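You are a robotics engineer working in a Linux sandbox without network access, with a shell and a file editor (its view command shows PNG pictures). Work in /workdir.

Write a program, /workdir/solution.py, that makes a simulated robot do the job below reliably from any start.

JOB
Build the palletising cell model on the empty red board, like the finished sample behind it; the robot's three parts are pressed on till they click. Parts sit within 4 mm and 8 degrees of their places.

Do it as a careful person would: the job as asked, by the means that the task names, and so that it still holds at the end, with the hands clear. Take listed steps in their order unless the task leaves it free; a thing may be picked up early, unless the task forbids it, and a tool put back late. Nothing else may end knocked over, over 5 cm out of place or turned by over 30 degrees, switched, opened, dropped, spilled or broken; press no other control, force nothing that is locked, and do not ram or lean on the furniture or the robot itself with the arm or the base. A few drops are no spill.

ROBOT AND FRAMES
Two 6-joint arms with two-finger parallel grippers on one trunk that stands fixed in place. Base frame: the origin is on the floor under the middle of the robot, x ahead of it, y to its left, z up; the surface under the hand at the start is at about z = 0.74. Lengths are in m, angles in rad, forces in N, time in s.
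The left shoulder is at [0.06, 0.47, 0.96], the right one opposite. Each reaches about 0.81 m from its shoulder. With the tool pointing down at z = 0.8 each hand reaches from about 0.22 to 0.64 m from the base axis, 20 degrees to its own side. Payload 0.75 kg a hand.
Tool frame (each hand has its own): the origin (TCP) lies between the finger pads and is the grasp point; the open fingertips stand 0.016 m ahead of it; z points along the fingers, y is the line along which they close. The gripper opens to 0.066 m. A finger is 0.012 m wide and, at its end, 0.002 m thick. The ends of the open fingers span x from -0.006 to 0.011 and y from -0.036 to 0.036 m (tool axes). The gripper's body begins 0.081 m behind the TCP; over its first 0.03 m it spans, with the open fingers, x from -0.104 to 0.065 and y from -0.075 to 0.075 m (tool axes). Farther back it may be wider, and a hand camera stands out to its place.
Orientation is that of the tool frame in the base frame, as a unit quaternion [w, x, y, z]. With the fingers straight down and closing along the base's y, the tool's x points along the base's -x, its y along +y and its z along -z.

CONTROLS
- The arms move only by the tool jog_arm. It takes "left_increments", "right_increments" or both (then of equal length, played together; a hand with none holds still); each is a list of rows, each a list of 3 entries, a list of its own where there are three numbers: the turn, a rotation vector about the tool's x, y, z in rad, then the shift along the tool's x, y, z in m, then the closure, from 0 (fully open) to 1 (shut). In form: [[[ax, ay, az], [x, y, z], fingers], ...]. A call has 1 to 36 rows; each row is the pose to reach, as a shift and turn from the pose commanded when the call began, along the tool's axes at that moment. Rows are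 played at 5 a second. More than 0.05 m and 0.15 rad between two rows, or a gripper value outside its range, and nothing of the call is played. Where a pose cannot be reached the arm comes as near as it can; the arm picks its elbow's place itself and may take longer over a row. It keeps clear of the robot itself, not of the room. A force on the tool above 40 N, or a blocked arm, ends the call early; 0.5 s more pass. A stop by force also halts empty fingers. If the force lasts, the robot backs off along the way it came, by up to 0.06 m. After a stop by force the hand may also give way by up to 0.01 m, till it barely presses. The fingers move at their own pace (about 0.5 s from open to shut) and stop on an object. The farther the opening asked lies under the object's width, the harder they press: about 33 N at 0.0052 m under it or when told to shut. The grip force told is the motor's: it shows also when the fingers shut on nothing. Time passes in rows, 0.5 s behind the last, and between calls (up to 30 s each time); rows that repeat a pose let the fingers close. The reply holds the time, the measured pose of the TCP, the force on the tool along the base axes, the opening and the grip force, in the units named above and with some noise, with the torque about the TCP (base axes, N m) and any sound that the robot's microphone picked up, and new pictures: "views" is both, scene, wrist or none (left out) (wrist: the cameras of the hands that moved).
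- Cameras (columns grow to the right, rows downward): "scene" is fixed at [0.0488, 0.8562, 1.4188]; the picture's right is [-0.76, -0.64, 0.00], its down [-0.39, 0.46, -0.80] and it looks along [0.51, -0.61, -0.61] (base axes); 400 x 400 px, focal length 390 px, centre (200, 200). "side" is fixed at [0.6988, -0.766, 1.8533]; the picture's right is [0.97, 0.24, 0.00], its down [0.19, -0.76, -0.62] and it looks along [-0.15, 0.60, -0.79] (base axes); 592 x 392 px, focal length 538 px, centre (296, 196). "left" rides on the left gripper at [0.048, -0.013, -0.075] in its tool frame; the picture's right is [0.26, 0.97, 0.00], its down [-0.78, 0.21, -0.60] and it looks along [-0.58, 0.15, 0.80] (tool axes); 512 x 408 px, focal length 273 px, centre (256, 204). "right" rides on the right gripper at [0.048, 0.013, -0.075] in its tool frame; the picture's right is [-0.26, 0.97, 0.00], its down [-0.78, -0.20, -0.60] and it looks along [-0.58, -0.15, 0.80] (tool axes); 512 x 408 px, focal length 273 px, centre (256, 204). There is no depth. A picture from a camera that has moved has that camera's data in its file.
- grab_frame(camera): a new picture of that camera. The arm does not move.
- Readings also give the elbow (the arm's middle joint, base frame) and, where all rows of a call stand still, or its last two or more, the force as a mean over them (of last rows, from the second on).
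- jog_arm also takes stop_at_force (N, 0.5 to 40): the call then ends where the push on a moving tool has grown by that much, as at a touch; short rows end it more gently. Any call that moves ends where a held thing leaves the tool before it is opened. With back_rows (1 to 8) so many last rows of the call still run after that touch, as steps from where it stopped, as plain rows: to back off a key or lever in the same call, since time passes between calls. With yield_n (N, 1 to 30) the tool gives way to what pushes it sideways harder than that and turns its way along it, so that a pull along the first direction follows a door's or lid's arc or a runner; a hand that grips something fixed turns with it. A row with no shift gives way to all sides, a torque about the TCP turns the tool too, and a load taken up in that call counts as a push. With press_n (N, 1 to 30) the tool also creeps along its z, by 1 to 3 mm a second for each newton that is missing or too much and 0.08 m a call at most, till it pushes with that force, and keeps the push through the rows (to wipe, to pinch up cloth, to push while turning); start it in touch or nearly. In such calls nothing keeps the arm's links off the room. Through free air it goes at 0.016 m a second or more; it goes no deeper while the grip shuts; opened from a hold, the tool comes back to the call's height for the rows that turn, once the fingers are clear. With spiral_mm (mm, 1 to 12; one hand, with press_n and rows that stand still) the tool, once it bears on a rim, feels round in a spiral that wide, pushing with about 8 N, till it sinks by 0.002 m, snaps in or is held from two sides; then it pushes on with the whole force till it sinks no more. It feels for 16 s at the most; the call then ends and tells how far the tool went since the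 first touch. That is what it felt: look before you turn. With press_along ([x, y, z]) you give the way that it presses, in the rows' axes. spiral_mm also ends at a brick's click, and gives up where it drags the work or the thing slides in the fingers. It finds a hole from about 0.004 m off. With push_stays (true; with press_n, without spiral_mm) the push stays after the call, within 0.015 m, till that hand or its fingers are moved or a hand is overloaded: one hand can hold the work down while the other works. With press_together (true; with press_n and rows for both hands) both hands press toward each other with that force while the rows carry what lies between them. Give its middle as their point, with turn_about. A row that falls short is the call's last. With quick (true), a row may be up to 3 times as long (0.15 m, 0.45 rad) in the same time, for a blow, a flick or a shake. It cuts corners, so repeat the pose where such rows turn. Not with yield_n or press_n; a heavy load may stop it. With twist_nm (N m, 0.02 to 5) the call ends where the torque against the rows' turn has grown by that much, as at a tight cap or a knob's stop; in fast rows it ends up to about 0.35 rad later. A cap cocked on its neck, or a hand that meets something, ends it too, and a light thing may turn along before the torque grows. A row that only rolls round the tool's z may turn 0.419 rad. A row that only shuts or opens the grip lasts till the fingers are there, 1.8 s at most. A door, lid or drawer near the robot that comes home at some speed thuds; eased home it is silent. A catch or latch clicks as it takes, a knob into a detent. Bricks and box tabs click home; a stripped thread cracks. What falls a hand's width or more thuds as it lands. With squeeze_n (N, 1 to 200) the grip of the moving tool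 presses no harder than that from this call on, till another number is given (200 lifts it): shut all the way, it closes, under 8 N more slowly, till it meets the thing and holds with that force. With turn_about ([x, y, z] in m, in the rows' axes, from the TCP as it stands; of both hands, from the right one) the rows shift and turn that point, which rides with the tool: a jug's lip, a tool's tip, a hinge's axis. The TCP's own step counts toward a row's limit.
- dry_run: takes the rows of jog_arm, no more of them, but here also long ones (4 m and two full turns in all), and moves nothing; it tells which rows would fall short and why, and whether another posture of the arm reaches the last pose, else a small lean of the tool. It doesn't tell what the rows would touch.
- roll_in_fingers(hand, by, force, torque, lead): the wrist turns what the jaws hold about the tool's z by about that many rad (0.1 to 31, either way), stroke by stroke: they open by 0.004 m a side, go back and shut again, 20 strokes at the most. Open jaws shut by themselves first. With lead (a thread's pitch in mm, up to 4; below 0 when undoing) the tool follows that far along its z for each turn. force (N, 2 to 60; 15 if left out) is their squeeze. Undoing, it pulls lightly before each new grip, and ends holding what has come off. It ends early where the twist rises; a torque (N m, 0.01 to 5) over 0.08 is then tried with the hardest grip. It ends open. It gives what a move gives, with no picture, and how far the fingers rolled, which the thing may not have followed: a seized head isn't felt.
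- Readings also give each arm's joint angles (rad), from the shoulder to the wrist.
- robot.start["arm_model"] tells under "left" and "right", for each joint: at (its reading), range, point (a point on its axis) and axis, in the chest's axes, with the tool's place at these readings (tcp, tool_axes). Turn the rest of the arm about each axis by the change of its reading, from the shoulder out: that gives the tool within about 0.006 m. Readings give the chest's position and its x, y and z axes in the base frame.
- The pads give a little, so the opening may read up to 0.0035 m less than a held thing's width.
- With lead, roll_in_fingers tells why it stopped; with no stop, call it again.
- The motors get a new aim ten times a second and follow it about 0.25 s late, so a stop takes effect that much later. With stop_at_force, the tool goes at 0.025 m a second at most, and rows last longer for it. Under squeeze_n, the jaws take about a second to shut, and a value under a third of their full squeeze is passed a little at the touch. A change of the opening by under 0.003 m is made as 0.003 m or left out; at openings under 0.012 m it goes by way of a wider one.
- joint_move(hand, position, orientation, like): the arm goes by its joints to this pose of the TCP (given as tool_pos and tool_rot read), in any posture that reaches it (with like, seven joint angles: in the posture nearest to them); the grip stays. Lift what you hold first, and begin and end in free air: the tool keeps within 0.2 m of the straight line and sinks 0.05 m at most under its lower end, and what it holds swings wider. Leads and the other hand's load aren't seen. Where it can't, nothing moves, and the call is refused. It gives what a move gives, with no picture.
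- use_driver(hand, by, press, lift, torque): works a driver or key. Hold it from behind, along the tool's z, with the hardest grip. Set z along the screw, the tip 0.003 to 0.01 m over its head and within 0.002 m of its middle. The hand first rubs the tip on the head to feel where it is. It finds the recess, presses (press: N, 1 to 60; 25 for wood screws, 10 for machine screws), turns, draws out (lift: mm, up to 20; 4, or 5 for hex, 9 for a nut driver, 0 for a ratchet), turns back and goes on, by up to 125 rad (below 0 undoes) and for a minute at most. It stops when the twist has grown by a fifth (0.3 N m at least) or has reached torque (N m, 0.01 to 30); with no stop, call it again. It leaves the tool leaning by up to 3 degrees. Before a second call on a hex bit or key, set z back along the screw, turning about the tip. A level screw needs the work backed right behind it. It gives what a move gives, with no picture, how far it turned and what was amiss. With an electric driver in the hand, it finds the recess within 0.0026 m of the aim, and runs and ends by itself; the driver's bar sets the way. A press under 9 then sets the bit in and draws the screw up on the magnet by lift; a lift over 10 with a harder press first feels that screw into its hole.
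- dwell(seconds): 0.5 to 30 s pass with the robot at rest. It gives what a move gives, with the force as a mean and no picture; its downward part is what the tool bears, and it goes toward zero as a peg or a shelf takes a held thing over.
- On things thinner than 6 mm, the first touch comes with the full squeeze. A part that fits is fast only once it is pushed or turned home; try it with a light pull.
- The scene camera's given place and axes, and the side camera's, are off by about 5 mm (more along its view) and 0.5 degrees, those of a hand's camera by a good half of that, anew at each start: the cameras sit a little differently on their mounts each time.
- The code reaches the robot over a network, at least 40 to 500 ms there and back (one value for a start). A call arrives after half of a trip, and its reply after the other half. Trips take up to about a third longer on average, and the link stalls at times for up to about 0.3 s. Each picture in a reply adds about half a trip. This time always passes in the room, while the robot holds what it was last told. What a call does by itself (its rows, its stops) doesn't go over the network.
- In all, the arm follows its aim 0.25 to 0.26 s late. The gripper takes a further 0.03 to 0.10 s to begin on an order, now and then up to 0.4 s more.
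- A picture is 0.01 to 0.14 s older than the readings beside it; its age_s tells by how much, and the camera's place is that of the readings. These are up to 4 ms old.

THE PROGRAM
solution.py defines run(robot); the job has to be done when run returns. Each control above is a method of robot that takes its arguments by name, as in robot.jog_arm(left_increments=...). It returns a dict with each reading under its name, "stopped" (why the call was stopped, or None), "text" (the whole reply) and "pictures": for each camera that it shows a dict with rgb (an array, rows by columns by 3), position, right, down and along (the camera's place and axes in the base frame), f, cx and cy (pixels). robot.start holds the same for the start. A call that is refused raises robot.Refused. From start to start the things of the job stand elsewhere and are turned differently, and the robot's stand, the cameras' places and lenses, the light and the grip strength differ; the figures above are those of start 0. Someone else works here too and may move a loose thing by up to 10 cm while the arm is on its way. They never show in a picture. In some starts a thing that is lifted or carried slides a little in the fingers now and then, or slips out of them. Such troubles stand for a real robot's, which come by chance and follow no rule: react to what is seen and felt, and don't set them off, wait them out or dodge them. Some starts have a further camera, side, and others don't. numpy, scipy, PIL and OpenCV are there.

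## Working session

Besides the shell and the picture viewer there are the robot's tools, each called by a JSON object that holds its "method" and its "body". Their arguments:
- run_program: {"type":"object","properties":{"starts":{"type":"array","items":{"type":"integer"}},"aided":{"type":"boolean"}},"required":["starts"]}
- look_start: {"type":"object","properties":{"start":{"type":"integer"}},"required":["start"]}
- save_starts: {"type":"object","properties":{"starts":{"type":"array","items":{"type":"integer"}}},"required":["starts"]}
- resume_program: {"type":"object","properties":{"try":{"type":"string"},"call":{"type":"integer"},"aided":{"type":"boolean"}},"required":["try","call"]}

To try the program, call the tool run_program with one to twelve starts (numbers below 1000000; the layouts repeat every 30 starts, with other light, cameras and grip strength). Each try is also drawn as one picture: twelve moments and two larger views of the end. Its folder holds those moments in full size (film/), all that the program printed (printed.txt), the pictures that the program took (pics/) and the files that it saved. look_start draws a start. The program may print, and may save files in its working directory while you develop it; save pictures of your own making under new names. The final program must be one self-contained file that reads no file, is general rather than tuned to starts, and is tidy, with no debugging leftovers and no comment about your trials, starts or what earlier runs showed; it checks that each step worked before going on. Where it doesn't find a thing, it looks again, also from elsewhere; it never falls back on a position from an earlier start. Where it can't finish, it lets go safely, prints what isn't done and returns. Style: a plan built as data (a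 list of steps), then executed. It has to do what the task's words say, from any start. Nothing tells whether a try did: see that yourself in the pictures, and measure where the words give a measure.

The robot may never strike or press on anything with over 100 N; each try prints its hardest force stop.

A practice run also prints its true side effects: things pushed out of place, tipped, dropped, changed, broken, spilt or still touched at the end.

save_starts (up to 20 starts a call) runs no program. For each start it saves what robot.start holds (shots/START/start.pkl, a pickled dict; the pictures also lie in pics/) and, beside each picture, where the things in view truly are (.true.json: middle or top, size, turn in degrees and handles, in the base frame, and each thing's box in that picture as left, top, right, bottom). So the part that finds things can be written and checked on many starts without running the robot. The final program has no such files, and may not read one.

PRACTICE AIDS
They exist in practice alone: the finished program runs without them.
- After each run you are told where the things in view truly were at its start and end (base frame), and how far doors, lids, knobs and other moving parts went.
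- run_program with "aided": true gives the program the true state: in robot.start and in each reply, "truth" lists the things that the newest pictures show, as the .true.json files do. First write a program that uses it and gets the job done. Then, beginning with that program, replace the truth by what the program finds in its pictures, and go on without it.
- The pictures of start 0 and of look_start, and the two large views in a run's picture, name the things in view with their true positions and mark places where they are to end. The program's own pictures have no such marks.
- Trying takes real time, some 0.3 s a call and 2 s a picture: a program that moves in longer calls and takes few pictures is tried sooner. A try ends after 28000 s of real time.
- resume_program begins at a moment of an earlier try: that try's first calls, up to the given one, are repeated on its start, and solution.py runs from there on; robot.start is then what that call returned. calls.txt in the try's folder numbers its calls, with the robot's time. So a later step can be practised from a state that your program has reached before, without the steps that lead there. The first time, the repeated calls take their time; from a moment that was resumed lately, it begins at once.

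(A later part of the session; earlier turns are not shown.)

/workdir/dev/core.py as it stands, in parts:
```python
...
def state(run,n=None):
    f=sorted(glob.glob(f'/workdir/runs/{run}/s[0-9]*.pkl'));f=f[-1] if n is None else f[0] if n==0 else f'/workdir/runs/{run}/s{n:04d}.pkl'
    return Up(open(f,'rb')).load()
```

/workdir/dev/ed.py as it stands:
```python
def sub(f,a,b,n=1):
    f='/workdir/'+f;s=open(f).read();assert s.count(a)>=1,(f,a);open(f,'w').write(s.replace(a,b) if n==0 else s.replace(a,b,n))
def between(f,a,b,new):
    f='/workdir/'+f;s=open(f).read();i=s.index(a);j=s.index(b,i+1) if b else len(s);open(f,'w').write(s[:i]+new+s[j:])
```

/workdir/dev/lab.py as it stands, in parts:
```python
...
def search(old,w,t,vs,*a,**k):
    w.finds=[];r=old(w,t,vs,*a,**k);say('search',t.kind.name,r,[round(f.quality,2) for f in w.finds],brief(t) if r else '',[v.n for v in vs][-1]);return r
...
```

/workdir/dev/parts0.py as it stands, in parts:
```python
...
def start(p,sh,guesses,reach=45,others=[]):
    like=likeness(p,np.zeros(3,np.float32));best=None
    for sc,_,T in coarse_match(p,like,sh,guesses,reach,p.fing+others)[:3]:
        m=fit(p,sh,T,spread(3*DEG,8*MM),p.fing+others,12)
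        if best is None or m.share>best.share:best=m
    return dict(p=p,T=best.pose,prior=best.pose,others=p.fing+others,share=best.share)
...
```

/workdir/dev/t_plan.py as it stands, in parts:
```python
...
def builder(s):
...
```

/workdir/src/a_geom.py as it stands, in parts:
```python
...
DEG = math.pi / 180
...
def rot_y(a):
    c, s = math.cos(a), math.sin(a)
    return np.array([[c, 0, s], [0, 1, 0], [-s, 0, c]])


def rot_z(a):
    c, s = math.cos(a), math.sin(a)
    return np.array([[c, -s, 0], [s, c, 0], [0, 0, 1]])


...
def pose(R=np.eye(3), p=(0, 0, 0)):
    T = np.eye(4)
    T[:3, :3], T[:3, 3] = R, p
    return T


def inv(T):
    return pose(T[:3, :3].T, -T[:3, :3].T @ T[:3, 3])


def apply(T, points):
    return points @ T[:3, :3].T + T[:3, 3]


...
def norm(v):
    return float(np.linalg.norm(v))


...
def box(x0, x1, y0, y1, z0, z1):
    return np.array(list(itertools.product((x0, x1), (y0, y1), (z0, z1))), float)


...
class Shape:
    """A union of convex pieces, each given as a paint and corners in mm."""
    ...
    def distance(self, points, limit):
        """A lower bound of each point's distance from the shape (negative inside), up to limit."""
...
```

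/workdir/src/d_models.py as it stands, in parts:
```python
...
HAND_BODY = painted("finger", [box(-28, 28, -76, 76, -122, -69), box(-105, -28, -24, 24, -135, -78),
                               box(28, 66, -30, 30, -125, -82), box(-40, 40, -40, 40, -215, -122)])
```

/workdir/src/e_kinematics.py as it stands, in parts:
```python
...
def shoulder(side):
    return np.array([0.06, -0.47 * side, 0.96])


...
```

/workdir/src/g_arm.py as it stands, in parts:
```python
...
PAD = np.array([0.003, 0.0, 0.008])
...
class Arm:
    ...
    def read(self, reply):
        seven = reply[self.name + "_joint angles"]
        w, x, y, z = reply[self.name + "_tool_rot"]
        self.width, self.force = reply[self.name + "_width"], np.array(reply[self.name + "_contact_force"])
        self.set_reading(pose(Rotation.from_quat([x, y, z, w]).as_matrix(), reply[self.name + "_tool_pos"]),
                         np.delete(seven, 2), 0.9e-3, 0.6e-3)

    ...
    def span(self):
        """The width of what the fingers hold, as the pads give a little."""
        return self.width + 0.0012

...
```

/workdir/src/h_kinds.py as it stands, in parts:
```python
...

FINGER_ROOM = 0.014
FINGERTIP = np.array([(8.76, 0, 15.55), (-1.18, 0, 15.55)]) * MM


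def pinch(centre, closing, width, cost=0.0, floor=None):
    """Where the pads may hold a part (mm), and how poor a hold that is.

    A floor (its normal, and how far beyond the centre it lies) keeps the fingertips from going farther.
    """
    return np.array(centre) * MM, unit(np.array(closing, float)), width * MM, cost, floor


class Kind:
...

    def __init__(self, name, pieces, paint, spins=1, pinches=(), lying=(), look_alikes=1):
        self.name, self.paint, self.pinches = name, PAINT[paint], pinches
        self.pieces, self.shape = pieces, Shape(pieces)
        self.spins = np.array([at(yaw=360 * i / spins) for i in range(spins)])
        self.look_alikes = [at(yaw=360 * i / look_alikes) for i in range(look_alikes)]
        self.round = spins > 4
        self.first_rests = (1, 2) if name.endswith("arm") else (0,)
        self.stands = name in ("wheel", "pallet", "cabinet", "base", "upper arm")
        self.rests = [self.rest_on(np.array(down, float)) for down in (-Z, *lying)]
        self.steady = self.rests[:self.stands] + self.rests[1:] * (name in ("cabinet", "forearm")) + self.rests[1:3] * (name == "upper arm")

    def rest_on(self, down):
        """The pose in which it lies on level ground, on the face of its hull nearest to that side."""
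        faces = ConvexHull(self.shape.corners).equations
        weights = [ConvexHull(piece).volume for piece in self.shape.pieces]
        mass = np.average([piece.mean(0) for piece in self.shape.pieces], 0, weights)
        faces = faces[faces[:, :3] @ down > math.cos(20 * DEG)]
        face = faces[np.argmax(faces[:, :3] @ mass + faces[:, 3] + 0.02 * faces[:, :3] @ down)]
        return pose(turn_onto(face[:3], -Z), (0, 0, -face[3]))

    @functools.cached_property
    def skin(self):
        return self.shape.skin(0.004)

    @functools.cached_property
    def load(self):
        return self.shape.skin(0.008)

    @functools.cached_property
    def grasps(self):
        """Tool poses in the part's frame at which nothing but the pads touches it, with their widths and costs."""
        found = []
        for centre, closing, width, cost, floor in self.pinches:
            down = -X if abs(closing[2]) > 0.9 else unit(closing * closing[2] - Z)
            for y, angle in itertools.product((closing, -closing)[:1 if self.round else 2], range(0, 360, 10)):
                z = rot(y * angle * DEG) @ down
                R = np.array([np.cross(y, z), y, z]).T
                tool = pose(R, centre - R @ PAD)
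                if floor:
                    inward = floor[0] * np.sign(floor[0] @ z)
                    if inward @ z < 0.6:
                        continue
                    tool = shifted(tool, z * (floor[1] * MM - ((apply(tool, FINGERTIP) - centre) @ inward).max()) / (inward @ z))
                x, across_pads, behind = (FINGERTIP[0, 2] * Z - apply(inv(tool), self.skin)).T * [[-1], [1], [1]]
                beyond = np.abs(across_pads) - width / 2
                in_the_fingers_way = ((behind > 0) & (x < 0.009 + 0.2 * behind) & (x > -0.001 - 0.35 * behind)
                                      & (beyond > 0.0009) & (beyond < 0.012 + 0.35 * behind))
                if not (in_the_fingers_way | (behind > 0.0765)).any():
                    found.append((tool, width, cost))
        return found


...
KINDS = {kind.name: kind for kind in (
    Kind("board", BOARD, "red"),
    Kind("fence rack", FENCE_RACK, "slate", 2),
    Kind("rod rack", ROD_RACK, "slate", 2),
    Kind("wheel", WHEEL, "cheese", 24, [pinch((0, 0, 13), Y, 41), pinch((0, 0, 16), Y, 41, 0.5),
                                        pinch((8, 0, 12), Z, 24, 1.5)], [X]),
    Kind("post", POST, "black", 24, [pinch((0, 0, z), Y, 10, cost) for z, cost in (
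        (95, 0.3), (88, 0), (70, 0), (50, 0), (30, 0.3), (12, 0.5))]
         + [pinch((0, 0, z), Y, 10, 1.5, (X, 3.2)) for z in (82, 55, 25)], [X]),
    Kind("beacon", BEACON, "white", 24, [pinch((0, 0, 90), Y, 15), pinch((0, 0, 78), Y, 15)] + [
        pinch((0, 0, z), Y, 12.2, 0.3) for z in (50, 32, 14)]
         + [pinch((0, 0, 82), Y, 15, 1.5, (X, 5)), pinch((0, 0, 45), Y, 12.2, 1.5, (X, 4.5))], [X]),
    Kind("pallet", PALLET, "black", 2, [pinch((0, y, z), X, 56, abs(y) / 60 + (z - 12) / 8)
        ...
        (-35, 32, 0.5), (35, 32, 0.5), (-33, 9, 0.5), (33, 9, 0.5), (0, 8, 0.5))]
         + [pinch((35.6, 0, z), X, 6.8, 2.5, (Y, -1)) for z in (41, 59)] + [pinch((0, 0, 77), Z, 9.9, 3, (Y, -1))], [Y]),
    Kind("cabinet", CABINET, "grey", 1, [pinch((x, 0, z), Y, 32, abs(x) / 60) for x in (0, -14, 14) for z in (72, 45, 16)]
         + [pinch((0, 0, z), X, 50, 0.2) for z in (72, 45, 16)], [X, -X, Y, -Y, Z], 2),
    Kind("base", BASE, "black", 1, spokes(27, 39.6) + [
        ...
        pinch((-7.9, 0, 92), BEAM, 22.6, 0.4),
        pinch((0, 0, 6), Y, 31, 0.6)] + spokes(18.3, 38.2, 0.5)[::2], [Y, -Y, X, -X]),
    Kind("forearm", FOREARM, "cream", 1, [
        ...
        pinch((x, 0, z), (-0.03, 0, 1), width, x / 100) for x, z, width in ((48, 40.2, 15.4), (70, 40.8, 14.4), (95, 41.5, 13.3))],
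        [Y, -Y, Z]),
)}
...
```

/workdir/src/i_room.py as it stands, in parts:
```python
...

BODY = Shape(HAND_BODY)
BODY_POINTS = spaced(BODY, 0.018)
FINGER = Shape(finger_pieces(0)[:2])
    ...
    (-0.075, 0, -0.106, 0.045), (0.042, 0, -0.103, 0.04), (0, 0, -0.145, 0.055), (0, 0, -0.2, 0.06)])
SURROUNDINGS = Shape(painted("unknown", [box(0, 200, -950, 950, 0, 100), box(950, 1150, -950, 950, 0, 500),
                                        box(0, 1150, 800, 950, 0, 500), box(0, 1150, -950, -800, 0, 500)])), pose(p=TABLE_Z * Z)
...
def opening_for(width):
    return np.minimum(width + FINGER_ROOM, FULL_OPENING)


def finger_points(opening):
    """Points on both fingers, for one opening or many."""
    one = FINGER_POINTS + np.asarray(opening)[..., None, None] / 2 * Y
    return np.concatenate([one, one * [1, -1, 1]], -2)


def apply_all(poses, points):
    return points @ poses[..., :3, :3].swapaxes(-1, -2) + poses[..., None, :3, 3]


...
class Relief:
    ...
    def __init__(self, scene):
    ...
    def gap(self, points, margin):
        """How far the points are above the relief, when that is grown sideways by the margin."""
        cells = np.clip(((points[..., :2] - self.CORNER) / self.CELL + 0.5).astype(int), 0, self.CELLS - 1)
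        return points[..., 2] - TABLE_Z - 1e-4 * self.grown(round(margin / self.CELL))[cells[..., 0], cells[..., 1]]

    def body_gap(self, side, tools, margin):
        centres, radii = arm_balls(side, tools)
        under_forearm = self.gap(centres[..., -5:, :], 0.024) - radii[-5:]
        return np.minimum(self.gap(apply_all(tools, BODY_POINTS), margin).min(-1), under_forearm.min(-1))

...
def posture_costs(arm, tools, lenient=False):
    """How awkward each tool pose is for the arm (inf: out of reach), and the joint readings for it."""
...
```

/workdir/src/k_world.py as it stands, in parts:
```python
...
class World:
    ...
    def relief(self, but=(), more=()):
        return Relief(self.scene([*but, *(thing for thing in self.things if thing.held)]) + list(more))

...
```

View /workdir/view/a.png

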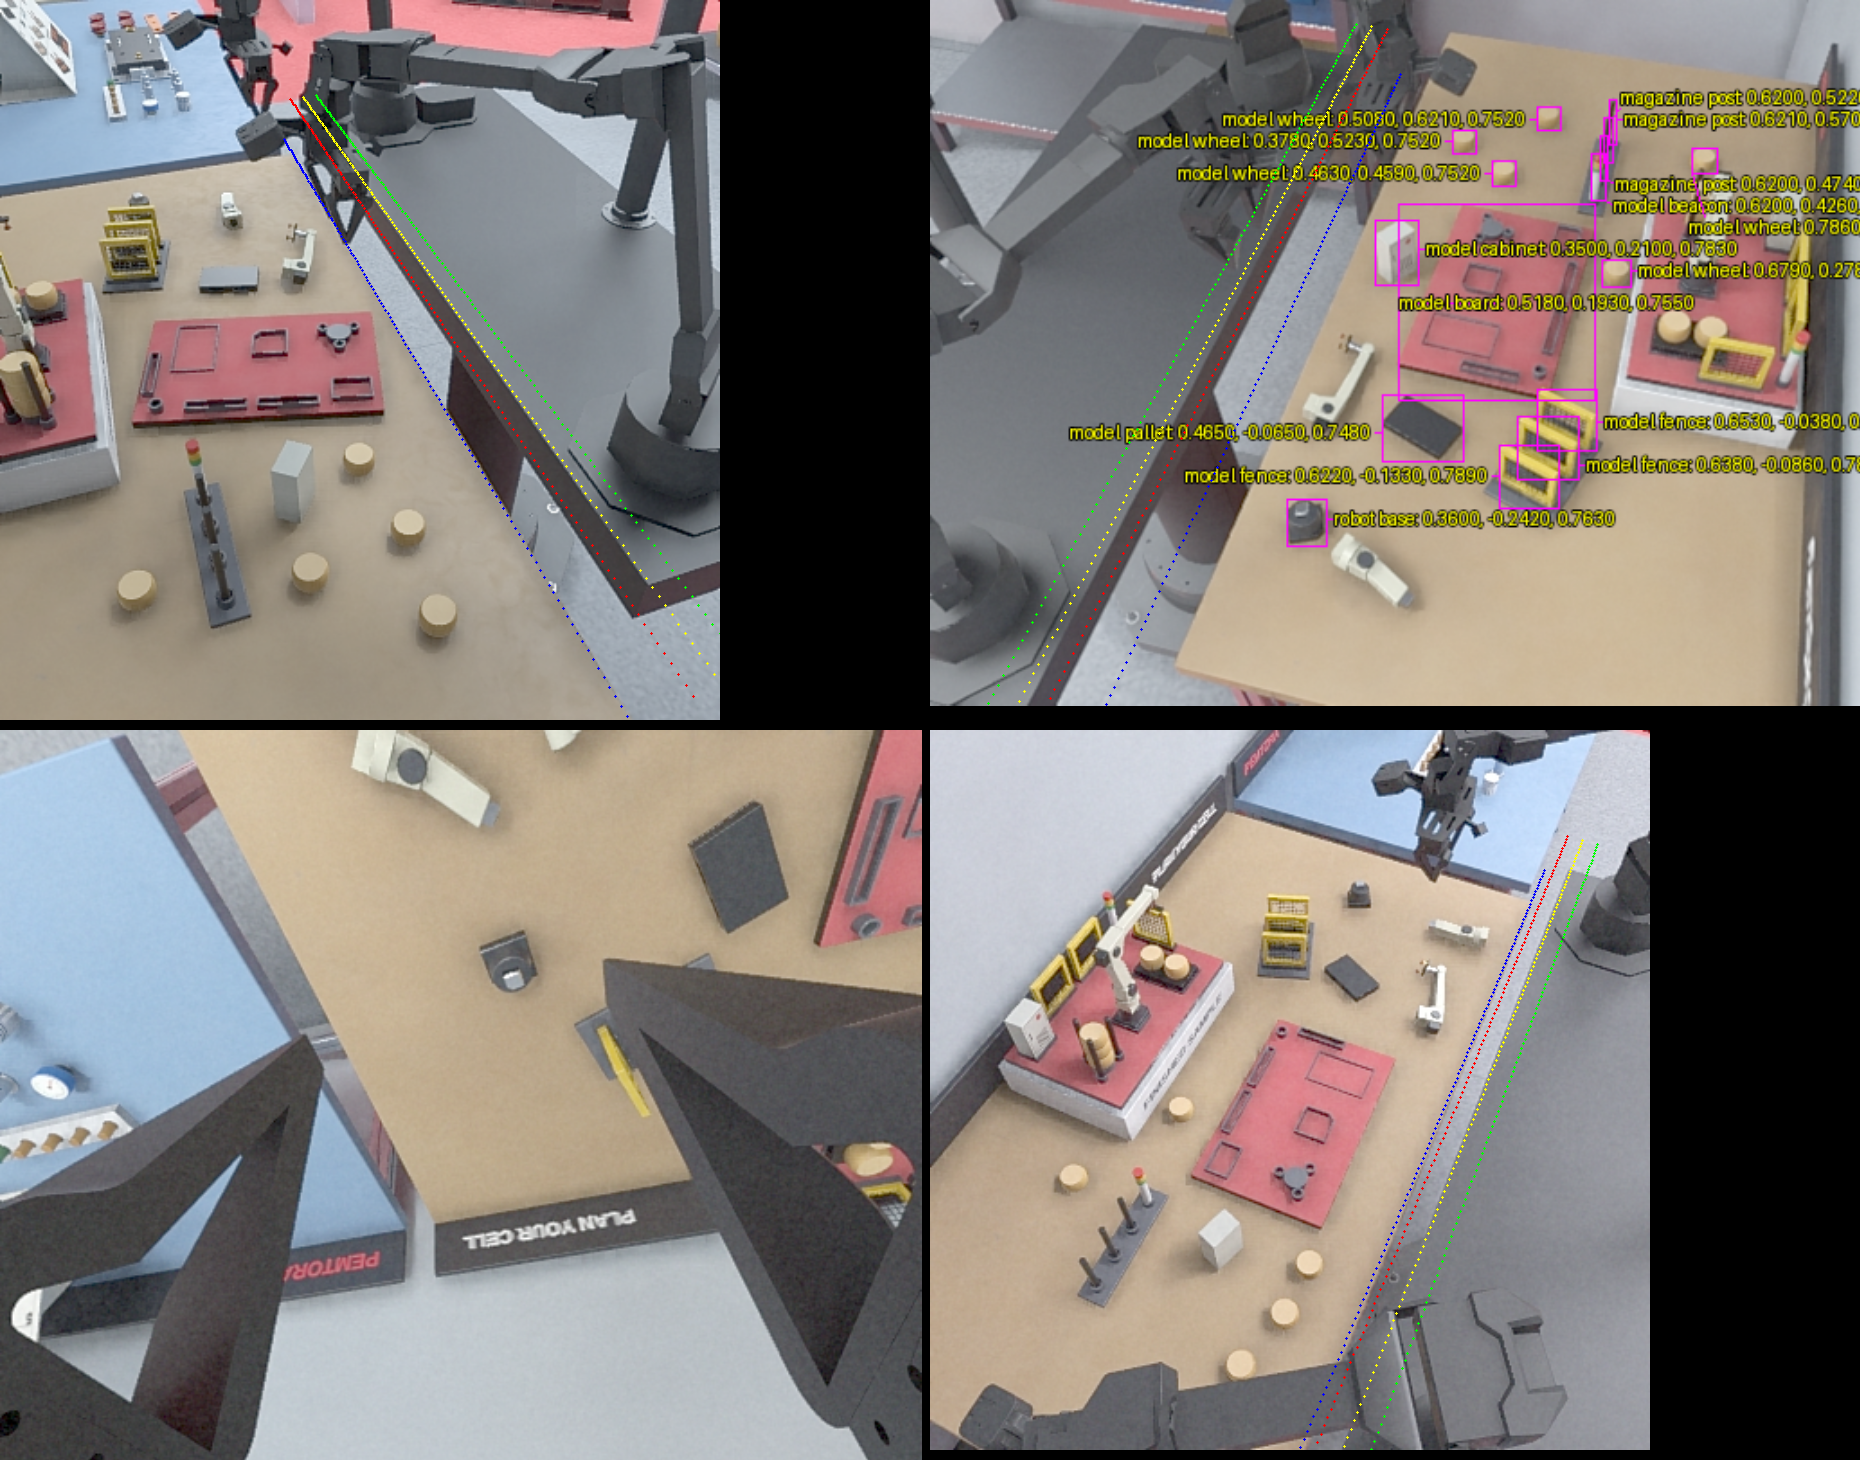

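```bash
cd /workdir; for r in 61 72; do echo == $r; awk '/next_pick \(.cabinet/{f=1} f{print; n++} n>26{exit}' runs/023_start$r/log.txt | cut -c1-170; done; echo; grep -E "v[0-9]+ [lr] .* (True|False) " runs/023_start{69,70,72,75,77,78}/log.txt | python -c "
import sys,re,numpy as np
for l in sys.stdin:
    m=re.search(r'start(\d+).*?(v\d+) ([lr]) (.*?) (True|False) (\S+) n(\d+) \[(.*?)\]',l)
    t=np.array(m[8].split(),float)
    if '/' in m[6] and (np.abs(t[3:]).max()>4 or np.abs(t[:3]).max()>5):print(*m.groups()[:7],t)
"
```

```text
== 61
[475 1032s c83 w1088] < next_pick ('cabinet', 'cabinet@[423.6 302.3 783.2]', np.float64(0.2), 'Put')
[475 1032s c83 w1088] > pick cabinet@[423.6 302.3 783.2] left pad[ 0.  0. 45.] z[ 0.2  0.  -1. ] w32 c0.0
[481 1054s c84 w1103]  v92 l board True 0.70 n269 [ 0.1  0.1 -0.1 -0.5  0.1 -0.1] 
[481 1054s c85 w1104]  v92 l rod rack True 0.90/0.89 n188 [ 0.1  0.1 -0.1  1.3 -0.3  0.2] 
[481 1054s c85 w1104]  v92 l cabinet True 0.95 n109 [ 0.1 -0.1  0.1 -0.5 -0.7 -0.4] [-104.6]
[481 1054s c85 w1104]  v92 l rod rack True 0.89 n187 [ 0.   0.1 -0.   0.1 -0.1 -0.1] 
[484 1059s c85 w1108]  v93 l rod rack True 0.81 n190 [-0.   0.3 -0.1  0.3  0.2 -0.3] 
[484 1059s c85 w1108]  v93 l cabinet True 0.93 n209 [-0.2 -0.1  0.   0.  -0.1 -0.5] [-104.6]
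[487 1065s c85 w1112]  take width 31.2 pad off [ 0.3 -0.6 -0. ] tilt 10
[489 1070s c85 w1116] > put cabinet@[420.2 304.5 812.8]
[493 1078s c85 w1127]  v94 l board True 0.83 n348 [ 0.1  0.   0.  -0.3 -0.2 -0.1] 
[493 1078s c85 w1127]  v94 l rod rack True 0.83 n63 [-0.  -0.   0.  -0.2  0.   0. ] 
[493 1078s c86 w1128]  v94 l cabinet False 0.35/0.36 n245 [0. 0. 0. 0. 0. 0.] [-104.6]
[500 1092s c87 w1152]  v95 l board True 0.82 n289 [ 0.1  0.2 -0.2 -0.1 -0.3 -0.4] 
[500 1092s c87 w1152]  v95 l rod rack True 0.85 n78 [-0.  -0.   0.1 -0.8  0.3 -0. ] 
[500 1092s c87 w1153]  v95 l cabinet False 0.31/0.36 n252 [0. 0. 0. 0. 0. 0.] [-104.6]
[503 1103s c88 w1171]  v96 r board True 0.65 n349 [-0.2 -0.   0.  -0.1 -0.4  0.2] 
[503 1103s c88 w1171]  v96 r rod rack True 0.86 n90 [ 0.   0.  -0.1  0.3 -0.1  0.1] 
[503 1103s c89 w1172]  v96 r cabinet False 0.22/0.25 n205 [0. 0. 0. 0. 0. 0.] [-104.6]
[506 1114s c89 w1192]  v97 r board True 0.84 n897 [-0.  -0.   0.   0.4 -0.1 -0.1] 
[506 1114s c89 w1192]  v97 r rod rack True 0.94 n31 [ 0.  -0.  -0.   0.1  0.1  0.4] 
[506 1114s c90 w1193]  v97 r cabinet True 0.36/0.63 n66 [16.   2.3 -1.  -2.8 22.2 12.4] [-104.6]
[510 1127s c91 w1218]  v98 r board True 0.80 n379 [-0.1 -0.1  0.1  0.7 -0.8 -0.4] 
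[510 1127s c91 w1218]  v98 r cabinet False 0.22/0.45 n172 [0. 0. 0. 0. 0. 0.] [-104.6]
[512 1136s c91 w1232]  TEXT jog_arm ['stopped in row 13 (left hand): the force on the tool passed its limit at 40 N (the readings are from after the stop); the commanded 
[512 1136s c91 w1232] ! put Trouble('stopped in row 13 (left hand): the force on the tool passed its limit at 40 N (the readings are from after the stop); the commanded p
[512 1136s c91 w1232] > recover
== 72
[545 1094s c105 w1159] < next_pick ('cabinet', 'cabinet@[295.8 208.1 783. ]', np.float64(0.1), 'Put')
[545 1094s c105 w1159] > pick cabinet@[295.8 208.1 783. ] left pad[ 0.  0. 72.] z[ 0.  0. -1.] w32 c0.0
[551 1115s c106 w1176]  v104 l board True 0.77 n739 [ 0.   0.1  0.1 -0.4  0.7  0.1] 
[551 1115s c106 w1176]  v104 l cabinet True 0.93 n159 [ 0.  -0.   0.   0.6 -0.5 -0.4] [-30.9]
[554 1119s c106 w1180]  v105 l board True 0.76 n532 [ 0.   0.   0.  -0.3  0.6  0.2] 
[554 1119s c106 w1180]  v105 l cabinet True 0.89 n200 [ 0.   0.   0.   0.4 -0.3 -0.1] [-30.9]
[559 1128s c106 w1186]  take width 31.3 pad off [ 0.1 -0.1 -0.2] tilt 0
[561 1132s c106 w1189] > put cabinet@[297.5 207.2 818.1]
[565 1144s c107 w1202]  v106 l board True 0.85 n342 [ 0.  -0.1  0.1  0.4  0.2 -0.3] 
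[565 1144s c107 w1202]  v106 l rod rack True 0.95 n34 [ 0.   0.1 -0.8 -1.7  0.1 -0.3] 
[565 1144s c108 w1203]  v106 l cabinet True 0.39/0.93 n183 [ -0.3  -1.2   0.5   2.1  -0.2 -17.4] [-30.9]
[568 1149s c108 w1209]  v107 l board True 0.83 n343 [-0.2 -0.1  0.1  0.5 -0.4  0.5] 
[568 1149s c108 w1210]  v107 l rod rack True 0.95 n35 [ 0.   0.  -0.1 -0.1  0.  -0. ] 
[568 1149s c108 w1210]  v107 l cabinet True 0.94 n177 [ 0.  -0.1  0.   0.1  0.  -0. ] [-30.9]
[571 1158s c109 w1220]  v108 r board True 0.91 n265 [ 0.1 -0.  -0.  -0.2  0.1 -0.2] 
[571 1158s c109 w1220]  v108 r rod rack True 0.90 n91 [ 0.   0.  -0.3  1.  -0.4 -0. ] 
[571 1158s c109 w1220]  v108 r cabinet True 0.97 n268 [-0.2 -0.   0.   0.3 -0.7  1.9] [-30.9]
[580 1175s c109 w1242]  lower cabinet sunk 8.7/10 doubt 0.69 from [ 1.3  0.  14.8] to [ 0.5 -0.6  1.3] turn [-0.2 -0.2  0.1] tilt 1
[580 1175s c109 w1242]  > ease cabinet@[499.7 116.1 800.4]
[583 1178s c110 w1247]  v109 r board True 0.90/0.90 n264 [ 0.  -0.1  0.1  0.5  0.1 -0.4] 
[583 1178s c111 w1248]  v109 r rod rack True 0.91 n93 [ 0.   0.  -0.   0.2 -0.2  0.1] 
[583 1178s c111 w1248]  v109 r cabinet True 0.96/0.96 n237 [ 0.2  0.1  0.  -0.7  0.6 -3.1] [-30.9]
[584 1178s c111 w1250]  v110 l board True 0.86 n320 [ 0.   0.   0.  -0.2  0.4  0.6] 
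[584 1178s c111 w1250]  v110 l rod rack True 0.94 n16 [-0.   0.1 -0.  -0.4  0.  -0.3] 
[584 1178s c111 w1250]  v110 l cabinet True 0.94 n180 [ 0.3  0.3 -0.1  0.3  0.  -0.1] [-30.9]
[584 1178s c111 w1250]  holds cabinet True [ 0.3  0.1 -0.2  0.2 -0.3  0.2]
[588 1187s c111 w1254] > next_pick

69 v63 l pallet True 0.63/0.67 41 [-5.9  1.5 -2.7 -2.4  0.   2.9]
69 v69 l pallet True 0.85/0.88 96 [-3.1 -1.4  0.9  1.3  3.5  4.3]
69 v137 r fence True 0.80/0.89 140 [-0.  -2.2 -0.7  5.7 -1.4  8.6]
70 v81 l base True 0.67/0.75 104 [-0.6  0.5  0.   0.4  0.2  4.2]
70 v108 l cabinet True 0.88/0.88 188 [ 0.   0.4 -0.1 -1.   1.1 -7.6]
72 v37 r post True 0.70/0.85 56 [-0.7 -0.6 10.9 -1.4  1.8 -1.3]
72 v51 r post True 1.00/0.98 58 [ 2.3  4.1 -1.  -2.8  2.6  5. ]
72 v106 l cabinet True 0.39/0.93 183 [ -0.3  -1.2   0.5   2.1  -0.2 -17.4]
72 v137 l upper arm True 0.18/0.84 340 [-0.5  3.   2.2  2.   0.3  8.8]
72 v140 r upper arm True 0.49/0.82 172 [ 2.6  1.  -1.1 -0.4  0.2 -5.5]
75 v30 l post True 0.52/0.87 40 [ 0.8  1.4  0.2  0.9 -0.4 -8.2]
75 v90 r beacon True 0.94/0.94 115 [ 0.3  0.1  0.2 -1.6  1.5 -8.4]
75 v94 l cabinet True 0.69/0.69 242 [ 1.0e-01 -0.0e+00  1.8e+02  3.0e-01 -0.0e+00  5.0e-01]
75 v110 r fence True 0.92/0.92 239 [ 0.2  0.9  0.6 -1.4  0.4 -4.3]
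75 v116 l fence True 0.58/0.98 258 [-1.1  0.6  0.3  0.3  0.2  7.8]
75 v117 l fence True 0.96/0.96 196 [-0.1  0.8 -0.2 -0.8 -1.4 -4.1]
77 v54 l post True 0.69/0.90 19 [ -7.9  -2.3  -0.4   4.1 -13.5   1.4]
77 v87 l base True 0.74/0.75 70 [-0.2 -0.2  0.1  0.2 -1.4 -7.2]
77 v123 l fence True 0.88/0.89 206 [ 0.1  0.4  0.1 -0.5 -0.8 -5.8]
78 v46 l post True 0.70/0.91 27 [ -5.9 -12.    0.2  20.5 -10.2  -0.2]
78 v47 r post True 0.89/0.95 48 [  7.2   8.   -0.6 -11.9  10.3  -0.9]
78 v99 l wheel True 0.97/0.97 116 [ 0.4 -0.1  0.1  0.5  0.2 -4.1]
78 v110 r base True 0.73/0.83 49 [-0.5  0.2  0.9 -1.   0.2 -6.4]
78 v157 l fence True 0.96/0.96 142 [-0.7 -0.5 -0.3 -1.4 -0.8 -4.3]
```

```bash
cd /workdir; export OMP_NUM_THREADS=1 OPENBLAS_NUM_THREADS=1; cp -r src /tmp/src_023; python - <<'E'
exec(open('/workdir/dev/ed.py').read())
sub('src/i_room.py','box(0, 200, -950, 950, 0, 100)','box(0, 174, -950, 950, 0, 96)')
sub('src/i_room.py','BODY = Shape(HAND_BODY)\n','')
sub('src/h_kinds.py','FINGER_ROOM = 0.014\n','FINGER_ROOM = 0.014\nBODY = Shape(HAND_BODY)\n')
sub('src/h_kinds.py','''                x, across_pads, behind = (FINGERTIP[0, 2] * Z - apply(inv(tool), self.skin)).T * [[-1], [1], [1]]
''','''                skin = apply(inv(tool), self.skin)
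                x, across_pads, behind = (FINGERTIP[0, 2] * Z - skin).T * [[-1], [1], [1]]
''')
sub('src/h_kinds.py','''                in_the_fingers_way = ((behind > 0) & (x < 0.009 + 0.2 * behind) & (x > -0.001 - 0.35 * behind)
                                      & (beyond > 0.0009) & (beyond < 0.012 + 0.35 * behind))
                if not (in_the_fingers_way | (behind > 0.0765)).any():
''','''                in_the_fingers_way = ((behind > 0) & (x < 0.009 + 0.2 * behind) & (x > -0.001 - 0.35 * behind)
                                      & (beyond > 0.0009) & (beyond < 0.012 + 0.35 * behind))
                if not in_the_fingers_way.any() and BODY.distance(skin, 0.01).min() > 0.008:
''')
sub('src/h_kinds.py','''    def __init__(self, name, pieces, paint, spins=1, pinches=(), lying=(), look_alikes=1):
''','''    def __init__(self, name, pieces, paint, spins=1, pinches=(), lying=(), look_alikes=1, found=1, steady=1):
        """It rests upright or on the sides in lying; so many of these rests it is found in, and so many are steady."""
''')
between('src/h_kinds.py','        self.first_rests =','\n    def rest_on','''        self.rests = [self.rest_on(np.array(down, float)) for down in (-Z, *lying)]
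        self.first_rests, self.steady = self.rests[:found], self.rests[:steady]
        self.stands = steady > 0 and name != "forearm"
''')
E
grep -n "stands\|first_rests\|steady" src/*.py; sed -n 25,34p src/h_kinds.py
```

```text
src/h_kinds.py:21:    def __init__(self, name, pieces, paint, spins=1, pinches=(), lying=(), look_alikes=1, found=1, steady=1):
src/h_kinds.py:22:        """It rests upright or on the sides in lying; so many of these rests it is found in, and so many are steady."""
src/h_kinds.py:29:        self.first_rests, self.steady = self.rests[:found], self.rests[:steady]
src/h_kinds.py:30:        self.stands = steady > 0 and name != "forearm"
src/i_room.py:57:    """The heights of all that stands on the table. What is above it can be reached from straight above."""
src/j_routes.py:74:        for rests in (self.kind.steady, self.kind.rests):
src/j_routes.py:84:        for T in self.spots(self.kind.steady) if onward else ():
src/k_world.py:213:        rests = kind.rests if thing.fallen else [kind.rests[i] for i in kind.first_rests]
src/n_hands.py:208:            if place.depth and sunk < (IN_LEAD if thing.kind.stands else ENGAGED):
src/o_builder.py:68:        """The place that the pose T stands for; a part that clicks onto another is measured against that one."""
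        self.spins = np.array([at(yaw=360 * i / spins) for i in range(spins)])
        self.look_alikes = [at(yaw=360 * i / look_alikes) for i in range(look_alikes)]
        self.round = spins > 4
        self.rests = [self.rest_on(np.array(down, float)) for down in (-Z, *lying)]
        self.first_rests, self.steady = self.rests[:found], self.rests[:steady]
        self.stands = steady > 0 and name != "forearm"

    def rest_on(self, down):
        """The pose in which it lies on level ground, on the face of its hull nearest to that side."""
        faces = ConvexHull(self.shape.corners).equations
```

```bash
cd /workdir; export OMP_NUM_THREADS=1 OPENBLAS_NUM_THREADS=1; python - <<'E'
exec(open('/workdir/dev/ed.py').read())
sub('src/h_kinds.py','''        self.rests = [self.rest_on''','''        volumes = [ConvexHull(piece).volume for piece in self.shape.pieces]
        self.mass = np.average([piece.mean(0) for piece in self.shape.pieces], 0, volumes)
        self.rests = [self.rest_on''')
sub('src/h_kinds.py','''steady > 0 and name != "forearm"''','''steady > 0 and norm(self.mass[:2]) < 0.01''')
sub('src/h_kinds.py','''        weights = [ConvexHull(piece).volume for piece in self.shape.pieces]
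        mass = np.average([piece.mean(0) for piece in self.shape.pieces], 0, weights)
''','')
sub('src/h_kinds.py','faces[:, :3] @ mass +','faces[:, :3] @ self.mass +')
sub('src/k_world.py','else [kind.rests[i] for i in kind.first_rests]','else kind.first_rests')
sub('src/h_kinds.py','(95, 0.3), (88, 0), (70, 0), (50, 0), (30, 0.3), (12, 0.5))]\n         + [pinch((0, 0, z), Y, 10, 1.5, (X, 3.2)) for z in (82, 55, 25)], [X]),','(95, 0.5), (88, 0.15), (70, 0), (50, 0), (30, 0.3), (12, 0.5))]\n         + [pinch((0, 0, z), Y, 10, 1.5, (X, 3.2)) for z in (82, 55, 25)], [X], steady=0),')
sub('src/h_kinds.py','(X, 4.5))], [X]),','(X, 4.5))], [X], steady=0),')
sub('src/h_kinds.py','(Y, -1))], [Y]),','(Y, -1))], [Y], steady=0),')
sub('src/h_kinds.py','[X, -X, Y, -Y, Z], 2),','[X, -X, Y, -Y, Z], 2, steady=5),')
sub('src/h_kinds.py','[Y, -Y, X, -X]),','[Y, -Y, X, -X], found=3, steady=3),')
sub('src/h_kinds.py','[Y, -Y, Z]),','[Y, -Y, Z], found=3, steady=3),')
E
cat > /tmp/t.py <<'E'
exec(open('/workdir/dev/t_plan.py').read().split("if __name__")[0])
for k in KINDS.values():
    if k.pinches:print(k.name,len(k.grasps),k.stands,k.mass*1000)
b=builder(30);w=b.world
t=max([t for t in w.things if t.kind.name=='wheel'],key=lambda t:t.pose[0,3]);print(t.pose[:3,3])
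for o in w.things:
    if o.kind.name in('post','beacon'):o.lost=True
rel=w.relief([t]);arm=w.arms[0];k=t.kind
tools=np.array([t.pose@s@g[0] for s in k.spins for g in k.grasps]);wd=np.full(len(tools),.041)
i=np.flatnonzero((tools[:,2,2]<-.15)&(np.abs(tools[:,2,1])<.42));c,q=posture_costs(arm,tools[i],True);print(len(i),np.isfinite(c).sum())
i=i[np.isfinite(c)];q=q[np.isfinite(c)]
hi=tools[i].copy();hi[:,2,3]+=.035;c2,q2=posture_costs(arm,hi,True)
g=rel.body_gap(arm.side,tools[i],.009);pts=apply_all(tools[i],np.concatenate([finger_points(opening_for(wd[i])),finger_points(wd[i])],-2));fg=rel.gap(pts,0).min(-1)
for j in np.argsort(-np.minimum(g,fg+.005))[:14]:print(round(math.degrees(math.acos(-tools[i[j],2,2]))),'cam',round(tools[i[j],2,0],1),q[j],np.isfinite(c2[j]),'body',round(g[j]*1000),'fing',round(fg[j]*1000,1),'z',round(tools[i[j],2,3]*1000-740))
E
python /tmp/t.py; python dev/top.py 30 36 88 52 80 73
```

```text
wheel 108 True [-0.  -0.  12.3]
post 257 False [-0.   -0.   50.23]
beacon 194 False [-0.   -0.   55.01]
pallet 788 True [-0.   -0.    8.37]
fence 694 False [ 0.    0.   37.33]
cabinet 740 True [ 0.   -0.   43.15]
base 625 True [ 1.38 -1.38 18.44]
upper arm 556 True [-1.78  0.04 44.71]
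forearm 254 False [34.27  0.03 31.51]
[0.78 0.57 0.74]
816 0
```

View /workdir/view/a.png

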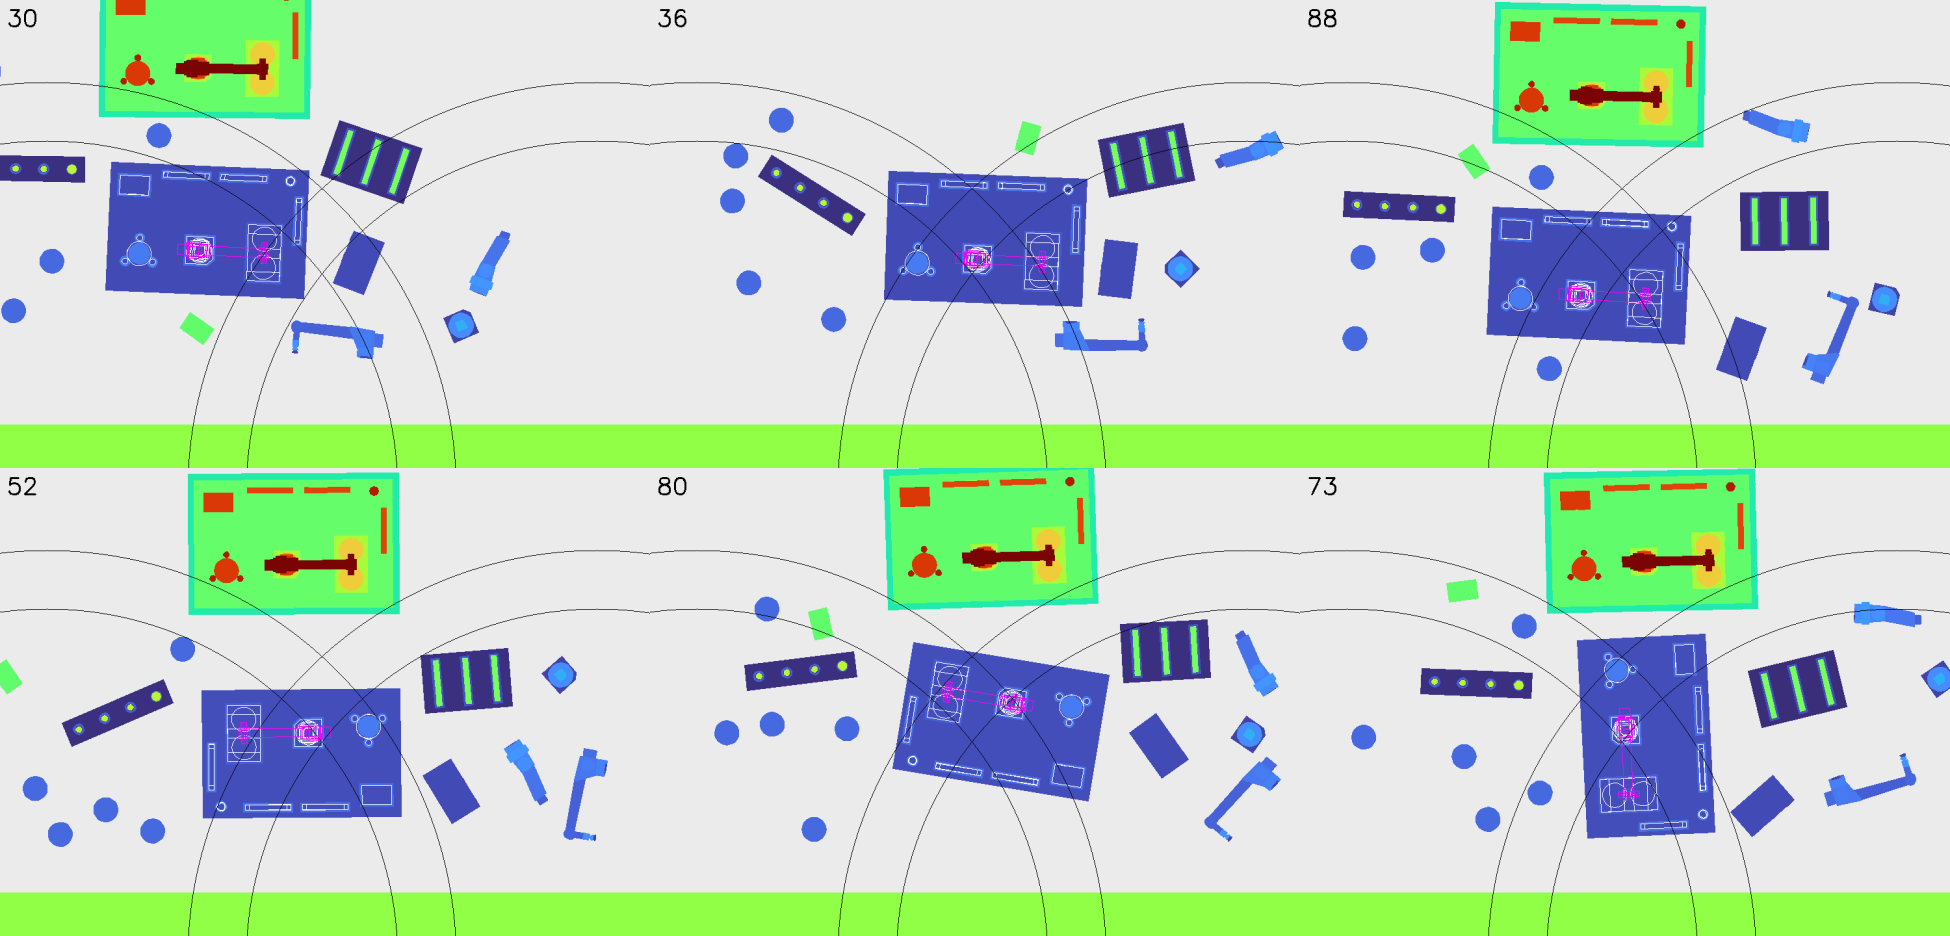

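```bash
cd /workdir; export OMP_NUM_THREADS=1 OPENBLAS_NUM_THREADS=1; cat > /tmp/t.py <<'E'
exec(open('/workdir/dev/t_plan.py').read().split("if __name__")[0])
np.set_printoptions(precision=3)
for s in (30,67,69,70,72,75):
  b=builder(s);w=b.world;arm=w.arms[0]
  if s in(67,69,70,72,75):
    b2=state(f'023_start{s}');arm=b2.world.arms[0]
  out=[]
  for t in (40,45,50,55,60,65):
   best=(0,)
   for az in (0,8,15,25):
    for cam in (0,180):
      r=np.arange(.68,.78,.001)
      R=rot_z((8+az)*DEG)@rot_y((180-t)*DEG)@rot_z(cam*DEG)
      T=np.array([pose(R,shoulder(-1)*[1,1,0]+x*rot_z(8*DEG)[:,0]+[0,0,.756]-R@PAD) for x in r])
      c,q=posture_costs(arm,T,True);ok=np.isfinite(c)
      if ok.any():out.append((t,az,cam,r[ok].max(),q[ok][-1]))
  print(s,'off',arm.calibration.state[:6],arm.calibration.state[12:18])
  for cam in (0,180):print('   ',cam,[(t,max([(round(o[3],3),o[1]) for o in out if o[0]==t and o[2]==cam],default=None)) for t in (40,45,50,55,60,65)])
E
python /tmp/t.py | sed 's/np.float64//g'
```

```text
30 off [ 0.009  0.    -0.01  -0.001 -0.016 -0.012] [ 0.     0.004  0.    -0.015  0.006 -0.005]
    0 [(40, ((0.703), 0)), (45, ((0.712), 0)), (50, ((0.719), 0)), (55, ((0.723), 0)), (60, ((0.723), 8)), (65, ((0.721), 8))]
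    180 [(40, ((0.703), 8)), (45, ((0.712), 8)), (50, ((0.718), 8)), (55, ((0.721), 8)), (60, ((0.722), 8)), (65, ((0.72), 8))]
67 off [-0.021 -0.011  0.002  0.098  0.004  0.027] [-0.     0.006 -0.006  0.023 -0.004 -0.002]
    0 [(40, ((0.739), 0)), (45, ((0.748), 0)), (50, ((0.755), 0)), (55, ((0.757), 8)), (60, ((0.758), 8)), (65, ((0.759), 0))]
    180 [(40, ((0.741), 8)), (45, ((0.749), 8)), (50, ((0.755), 8)), (55, ((0.758), 8)), (60, ((0.758), 8)), (65, ((0.758), 0))]
69 off [-0.006  0.007 -0.006  0.035 -0.031  0.002] [ 0.001 -0.001  0.017 -0.001 -0.     0.001]
    0 [(40, ((0.71), 0)), (45, ((0.719), 0)), (50, ((0.726), 0)), (55, ((0.73), 0)), (60, ((0.73), 8)), (65, ((0.728), 8))]
    180 [(40, ((0.711), 8)), (45, ((0.72), 8)), (50, ((0.726), 8)), (55, ((0.729), 8)), (60, ((0.729), 8)), (65, ((0.727), 8))]
70 off [-0.001  0.009  0.001  0.038 -0.042 -0.058] [-0.001 -0.006  0.008  0.001 -0.002  0.005]
    0 [(40, ((0.714), 0)), (45, ((0.723), 0)), (50, ((0.729), 0)), (55, ((0.734), 0)), (60, ((0.733), 8)), (65, ((0.731), 8))]
    180 [(40, ((0.715), 8)), (45, ((0.723), 8)), (50, ((0.729), 8)), (55, ((0.732), 8)), (60, ((0.733), 8)), (65, ((0.73), 8))]
72 off [-0.006  0.     0.002  0.019  0.018 -0.039] [ 0.003 -0.004  0.034  0.    -0.005  0.   ]
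    0 [(40, ((0.703), 0)), (45, ((0.712), 0)), (50, ((0.719), 0)), (55, ((0.724), 0)), (60, ((0.724), 8)), (65, ((0.724), 0))]
    180 [(40, ((0.705), 8)), (45, ((0.714), 8)), (50, ((0.72), 8)), (55, ((0.723), 8)), (60, ((0.723), 8)), (65, ((0.722), 0))]
75 off [-0.003  0.002  0.008  0.013  0.011 -0.011] [ 0.001 -0.005 -0.039  0.004  0.008  0.003]
    0 [(40, ((0.732), 0)), (45, ((0.741), 0)), (50, ((0.748), 0)), (55, ((0.749), 8)), (60, ((0.75), 8)), (65, ((0.752), 0))]
    180 [(40, ((0.733), 8)), (45, ((0.741), 8)), (50, ((0.75), 0)), (55, ((0.75), 8)), (60, ((0.75), 8)), (65, ((0.751), 0))]
```

```bash
cd /workdir; export OMP_NUM_THREADS=1 OPENBLAS_NUM_THREADS=1; python - <<'E'
exec(open('/workdir/dev/ed.py').read())
sub('src/h_kinds.py','''                                        pinch((8, 0, 12), Z, 24, 1.5)], [X]),''','''                                        pinch((8, 0, 12), Z, 24, 1.5), pinch((0, 0, 17), Y, 40.5, 1.5, (X, 0)),
                                        pinch((0, 0, 19), Y, 39, 2.5, (X, -6))], [X]),''')
between('src/h_kinds.py','                skin = apply(inv(tool), self.skin)','        return found','''                if self.span(tool) < width + 0.0018:
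                    found.append((tool, width, cost))
''')
sub('src/h_kinds.py','''    @functools.cached_property
    def grasps(self):''','''    def span(self, tool):
        """How far the fingers have to open for the tool to be at that pose on the part (inf: its body is in the way)."""
        skin = apply(inv(tool), self.skin)
        x, wide, behind = -skin[:, 0], np.abs(skin[:, 1]), FINGERTIP[0, 2] - skin[:, 2]
        between = (behind > 0) & (-x < 0.009 + 0.2 * behind) & (-x > -0.001 - 0.35 * behind)
        return 2 * wide[between].max(initial=0) if BODY.distance(skin, 0.01).min() > 0.008 else np.inf

    @functools.cached_property
    def grasps(self):''')
E
sed -n 48,85p src/h_kinds.py
```

```text
    def span(self, tool):
        """How far the fingers have to open for the tool to be at that pose on the part (inf: its body is in the way)."""
        skin = apply(inv(tool), self.skin)
        x, wide, behind = -skin[:, 0], np.abs(skin[:, 1]), FINGERTIP[0, 2] - skin[:, 2]
        between = (behind > 0) & (-x < 0.009 + 0.2 * behind) & (-x > -0.001 - 0.35 * behind)
        return 2 * wide[between].max(initial=0) if BODY.distance(skin, 0.01).min() > 0.008 else np.inf

    def grasps(self):
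        """Tool poses in the part's frame at which nothing but the pads touches it, with their widths and costs."""
        found = []
        for centre, closing, width, cost, floor in self.pinches:
            down = -X if abs(closing[2]) > 0.9 else unit(closing * closing[2] - Z)
            for y, angle in itertools.product((closing, -closing)[:1 if self.round else 2], range(0, 360, 10)):
                z = rot(y * angle * DEG) @ down
                R = np.array([np.cross(y, z), y, z]).T
                tool = pose(R, centre - R @ PAD)
                if floor:
                    inward = floor[0] * np.sign(floor[0] @ z)
                    if inward @ z < 0.6:
                        continue
                    tool = shifted(tool, z * (floor[1] * MM - ((apply(tool, FINGERTIP) - centre) @ inward).max()) / (inward @ z))
                if self.span(tool) < width + 0.0018:
                    found.append((tool, width, cost))
        return found


def spokes(z, width, cost=0.0):
    return [pinch((0, 0, z), rot_z(a * DEG)[:, 0], width, cost) for a in range(0, 180, 15)]


BEAM = (0.982, 0, 0.191)
KINDS = {kind.name: kind for kind in (
    Kind("board", BOARD, "red"),
    Kind("fence rack", FENCE_RACK, "slate", 2),
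    Kind("rod rack", ROD_RACK, "slate", 2),
    Kind("wheel", WHEEL, "cheese", 24, [pinch((0, 0, 13), Y, 41), pinch((0, 0, 16), Y, 41, 0.5),
```

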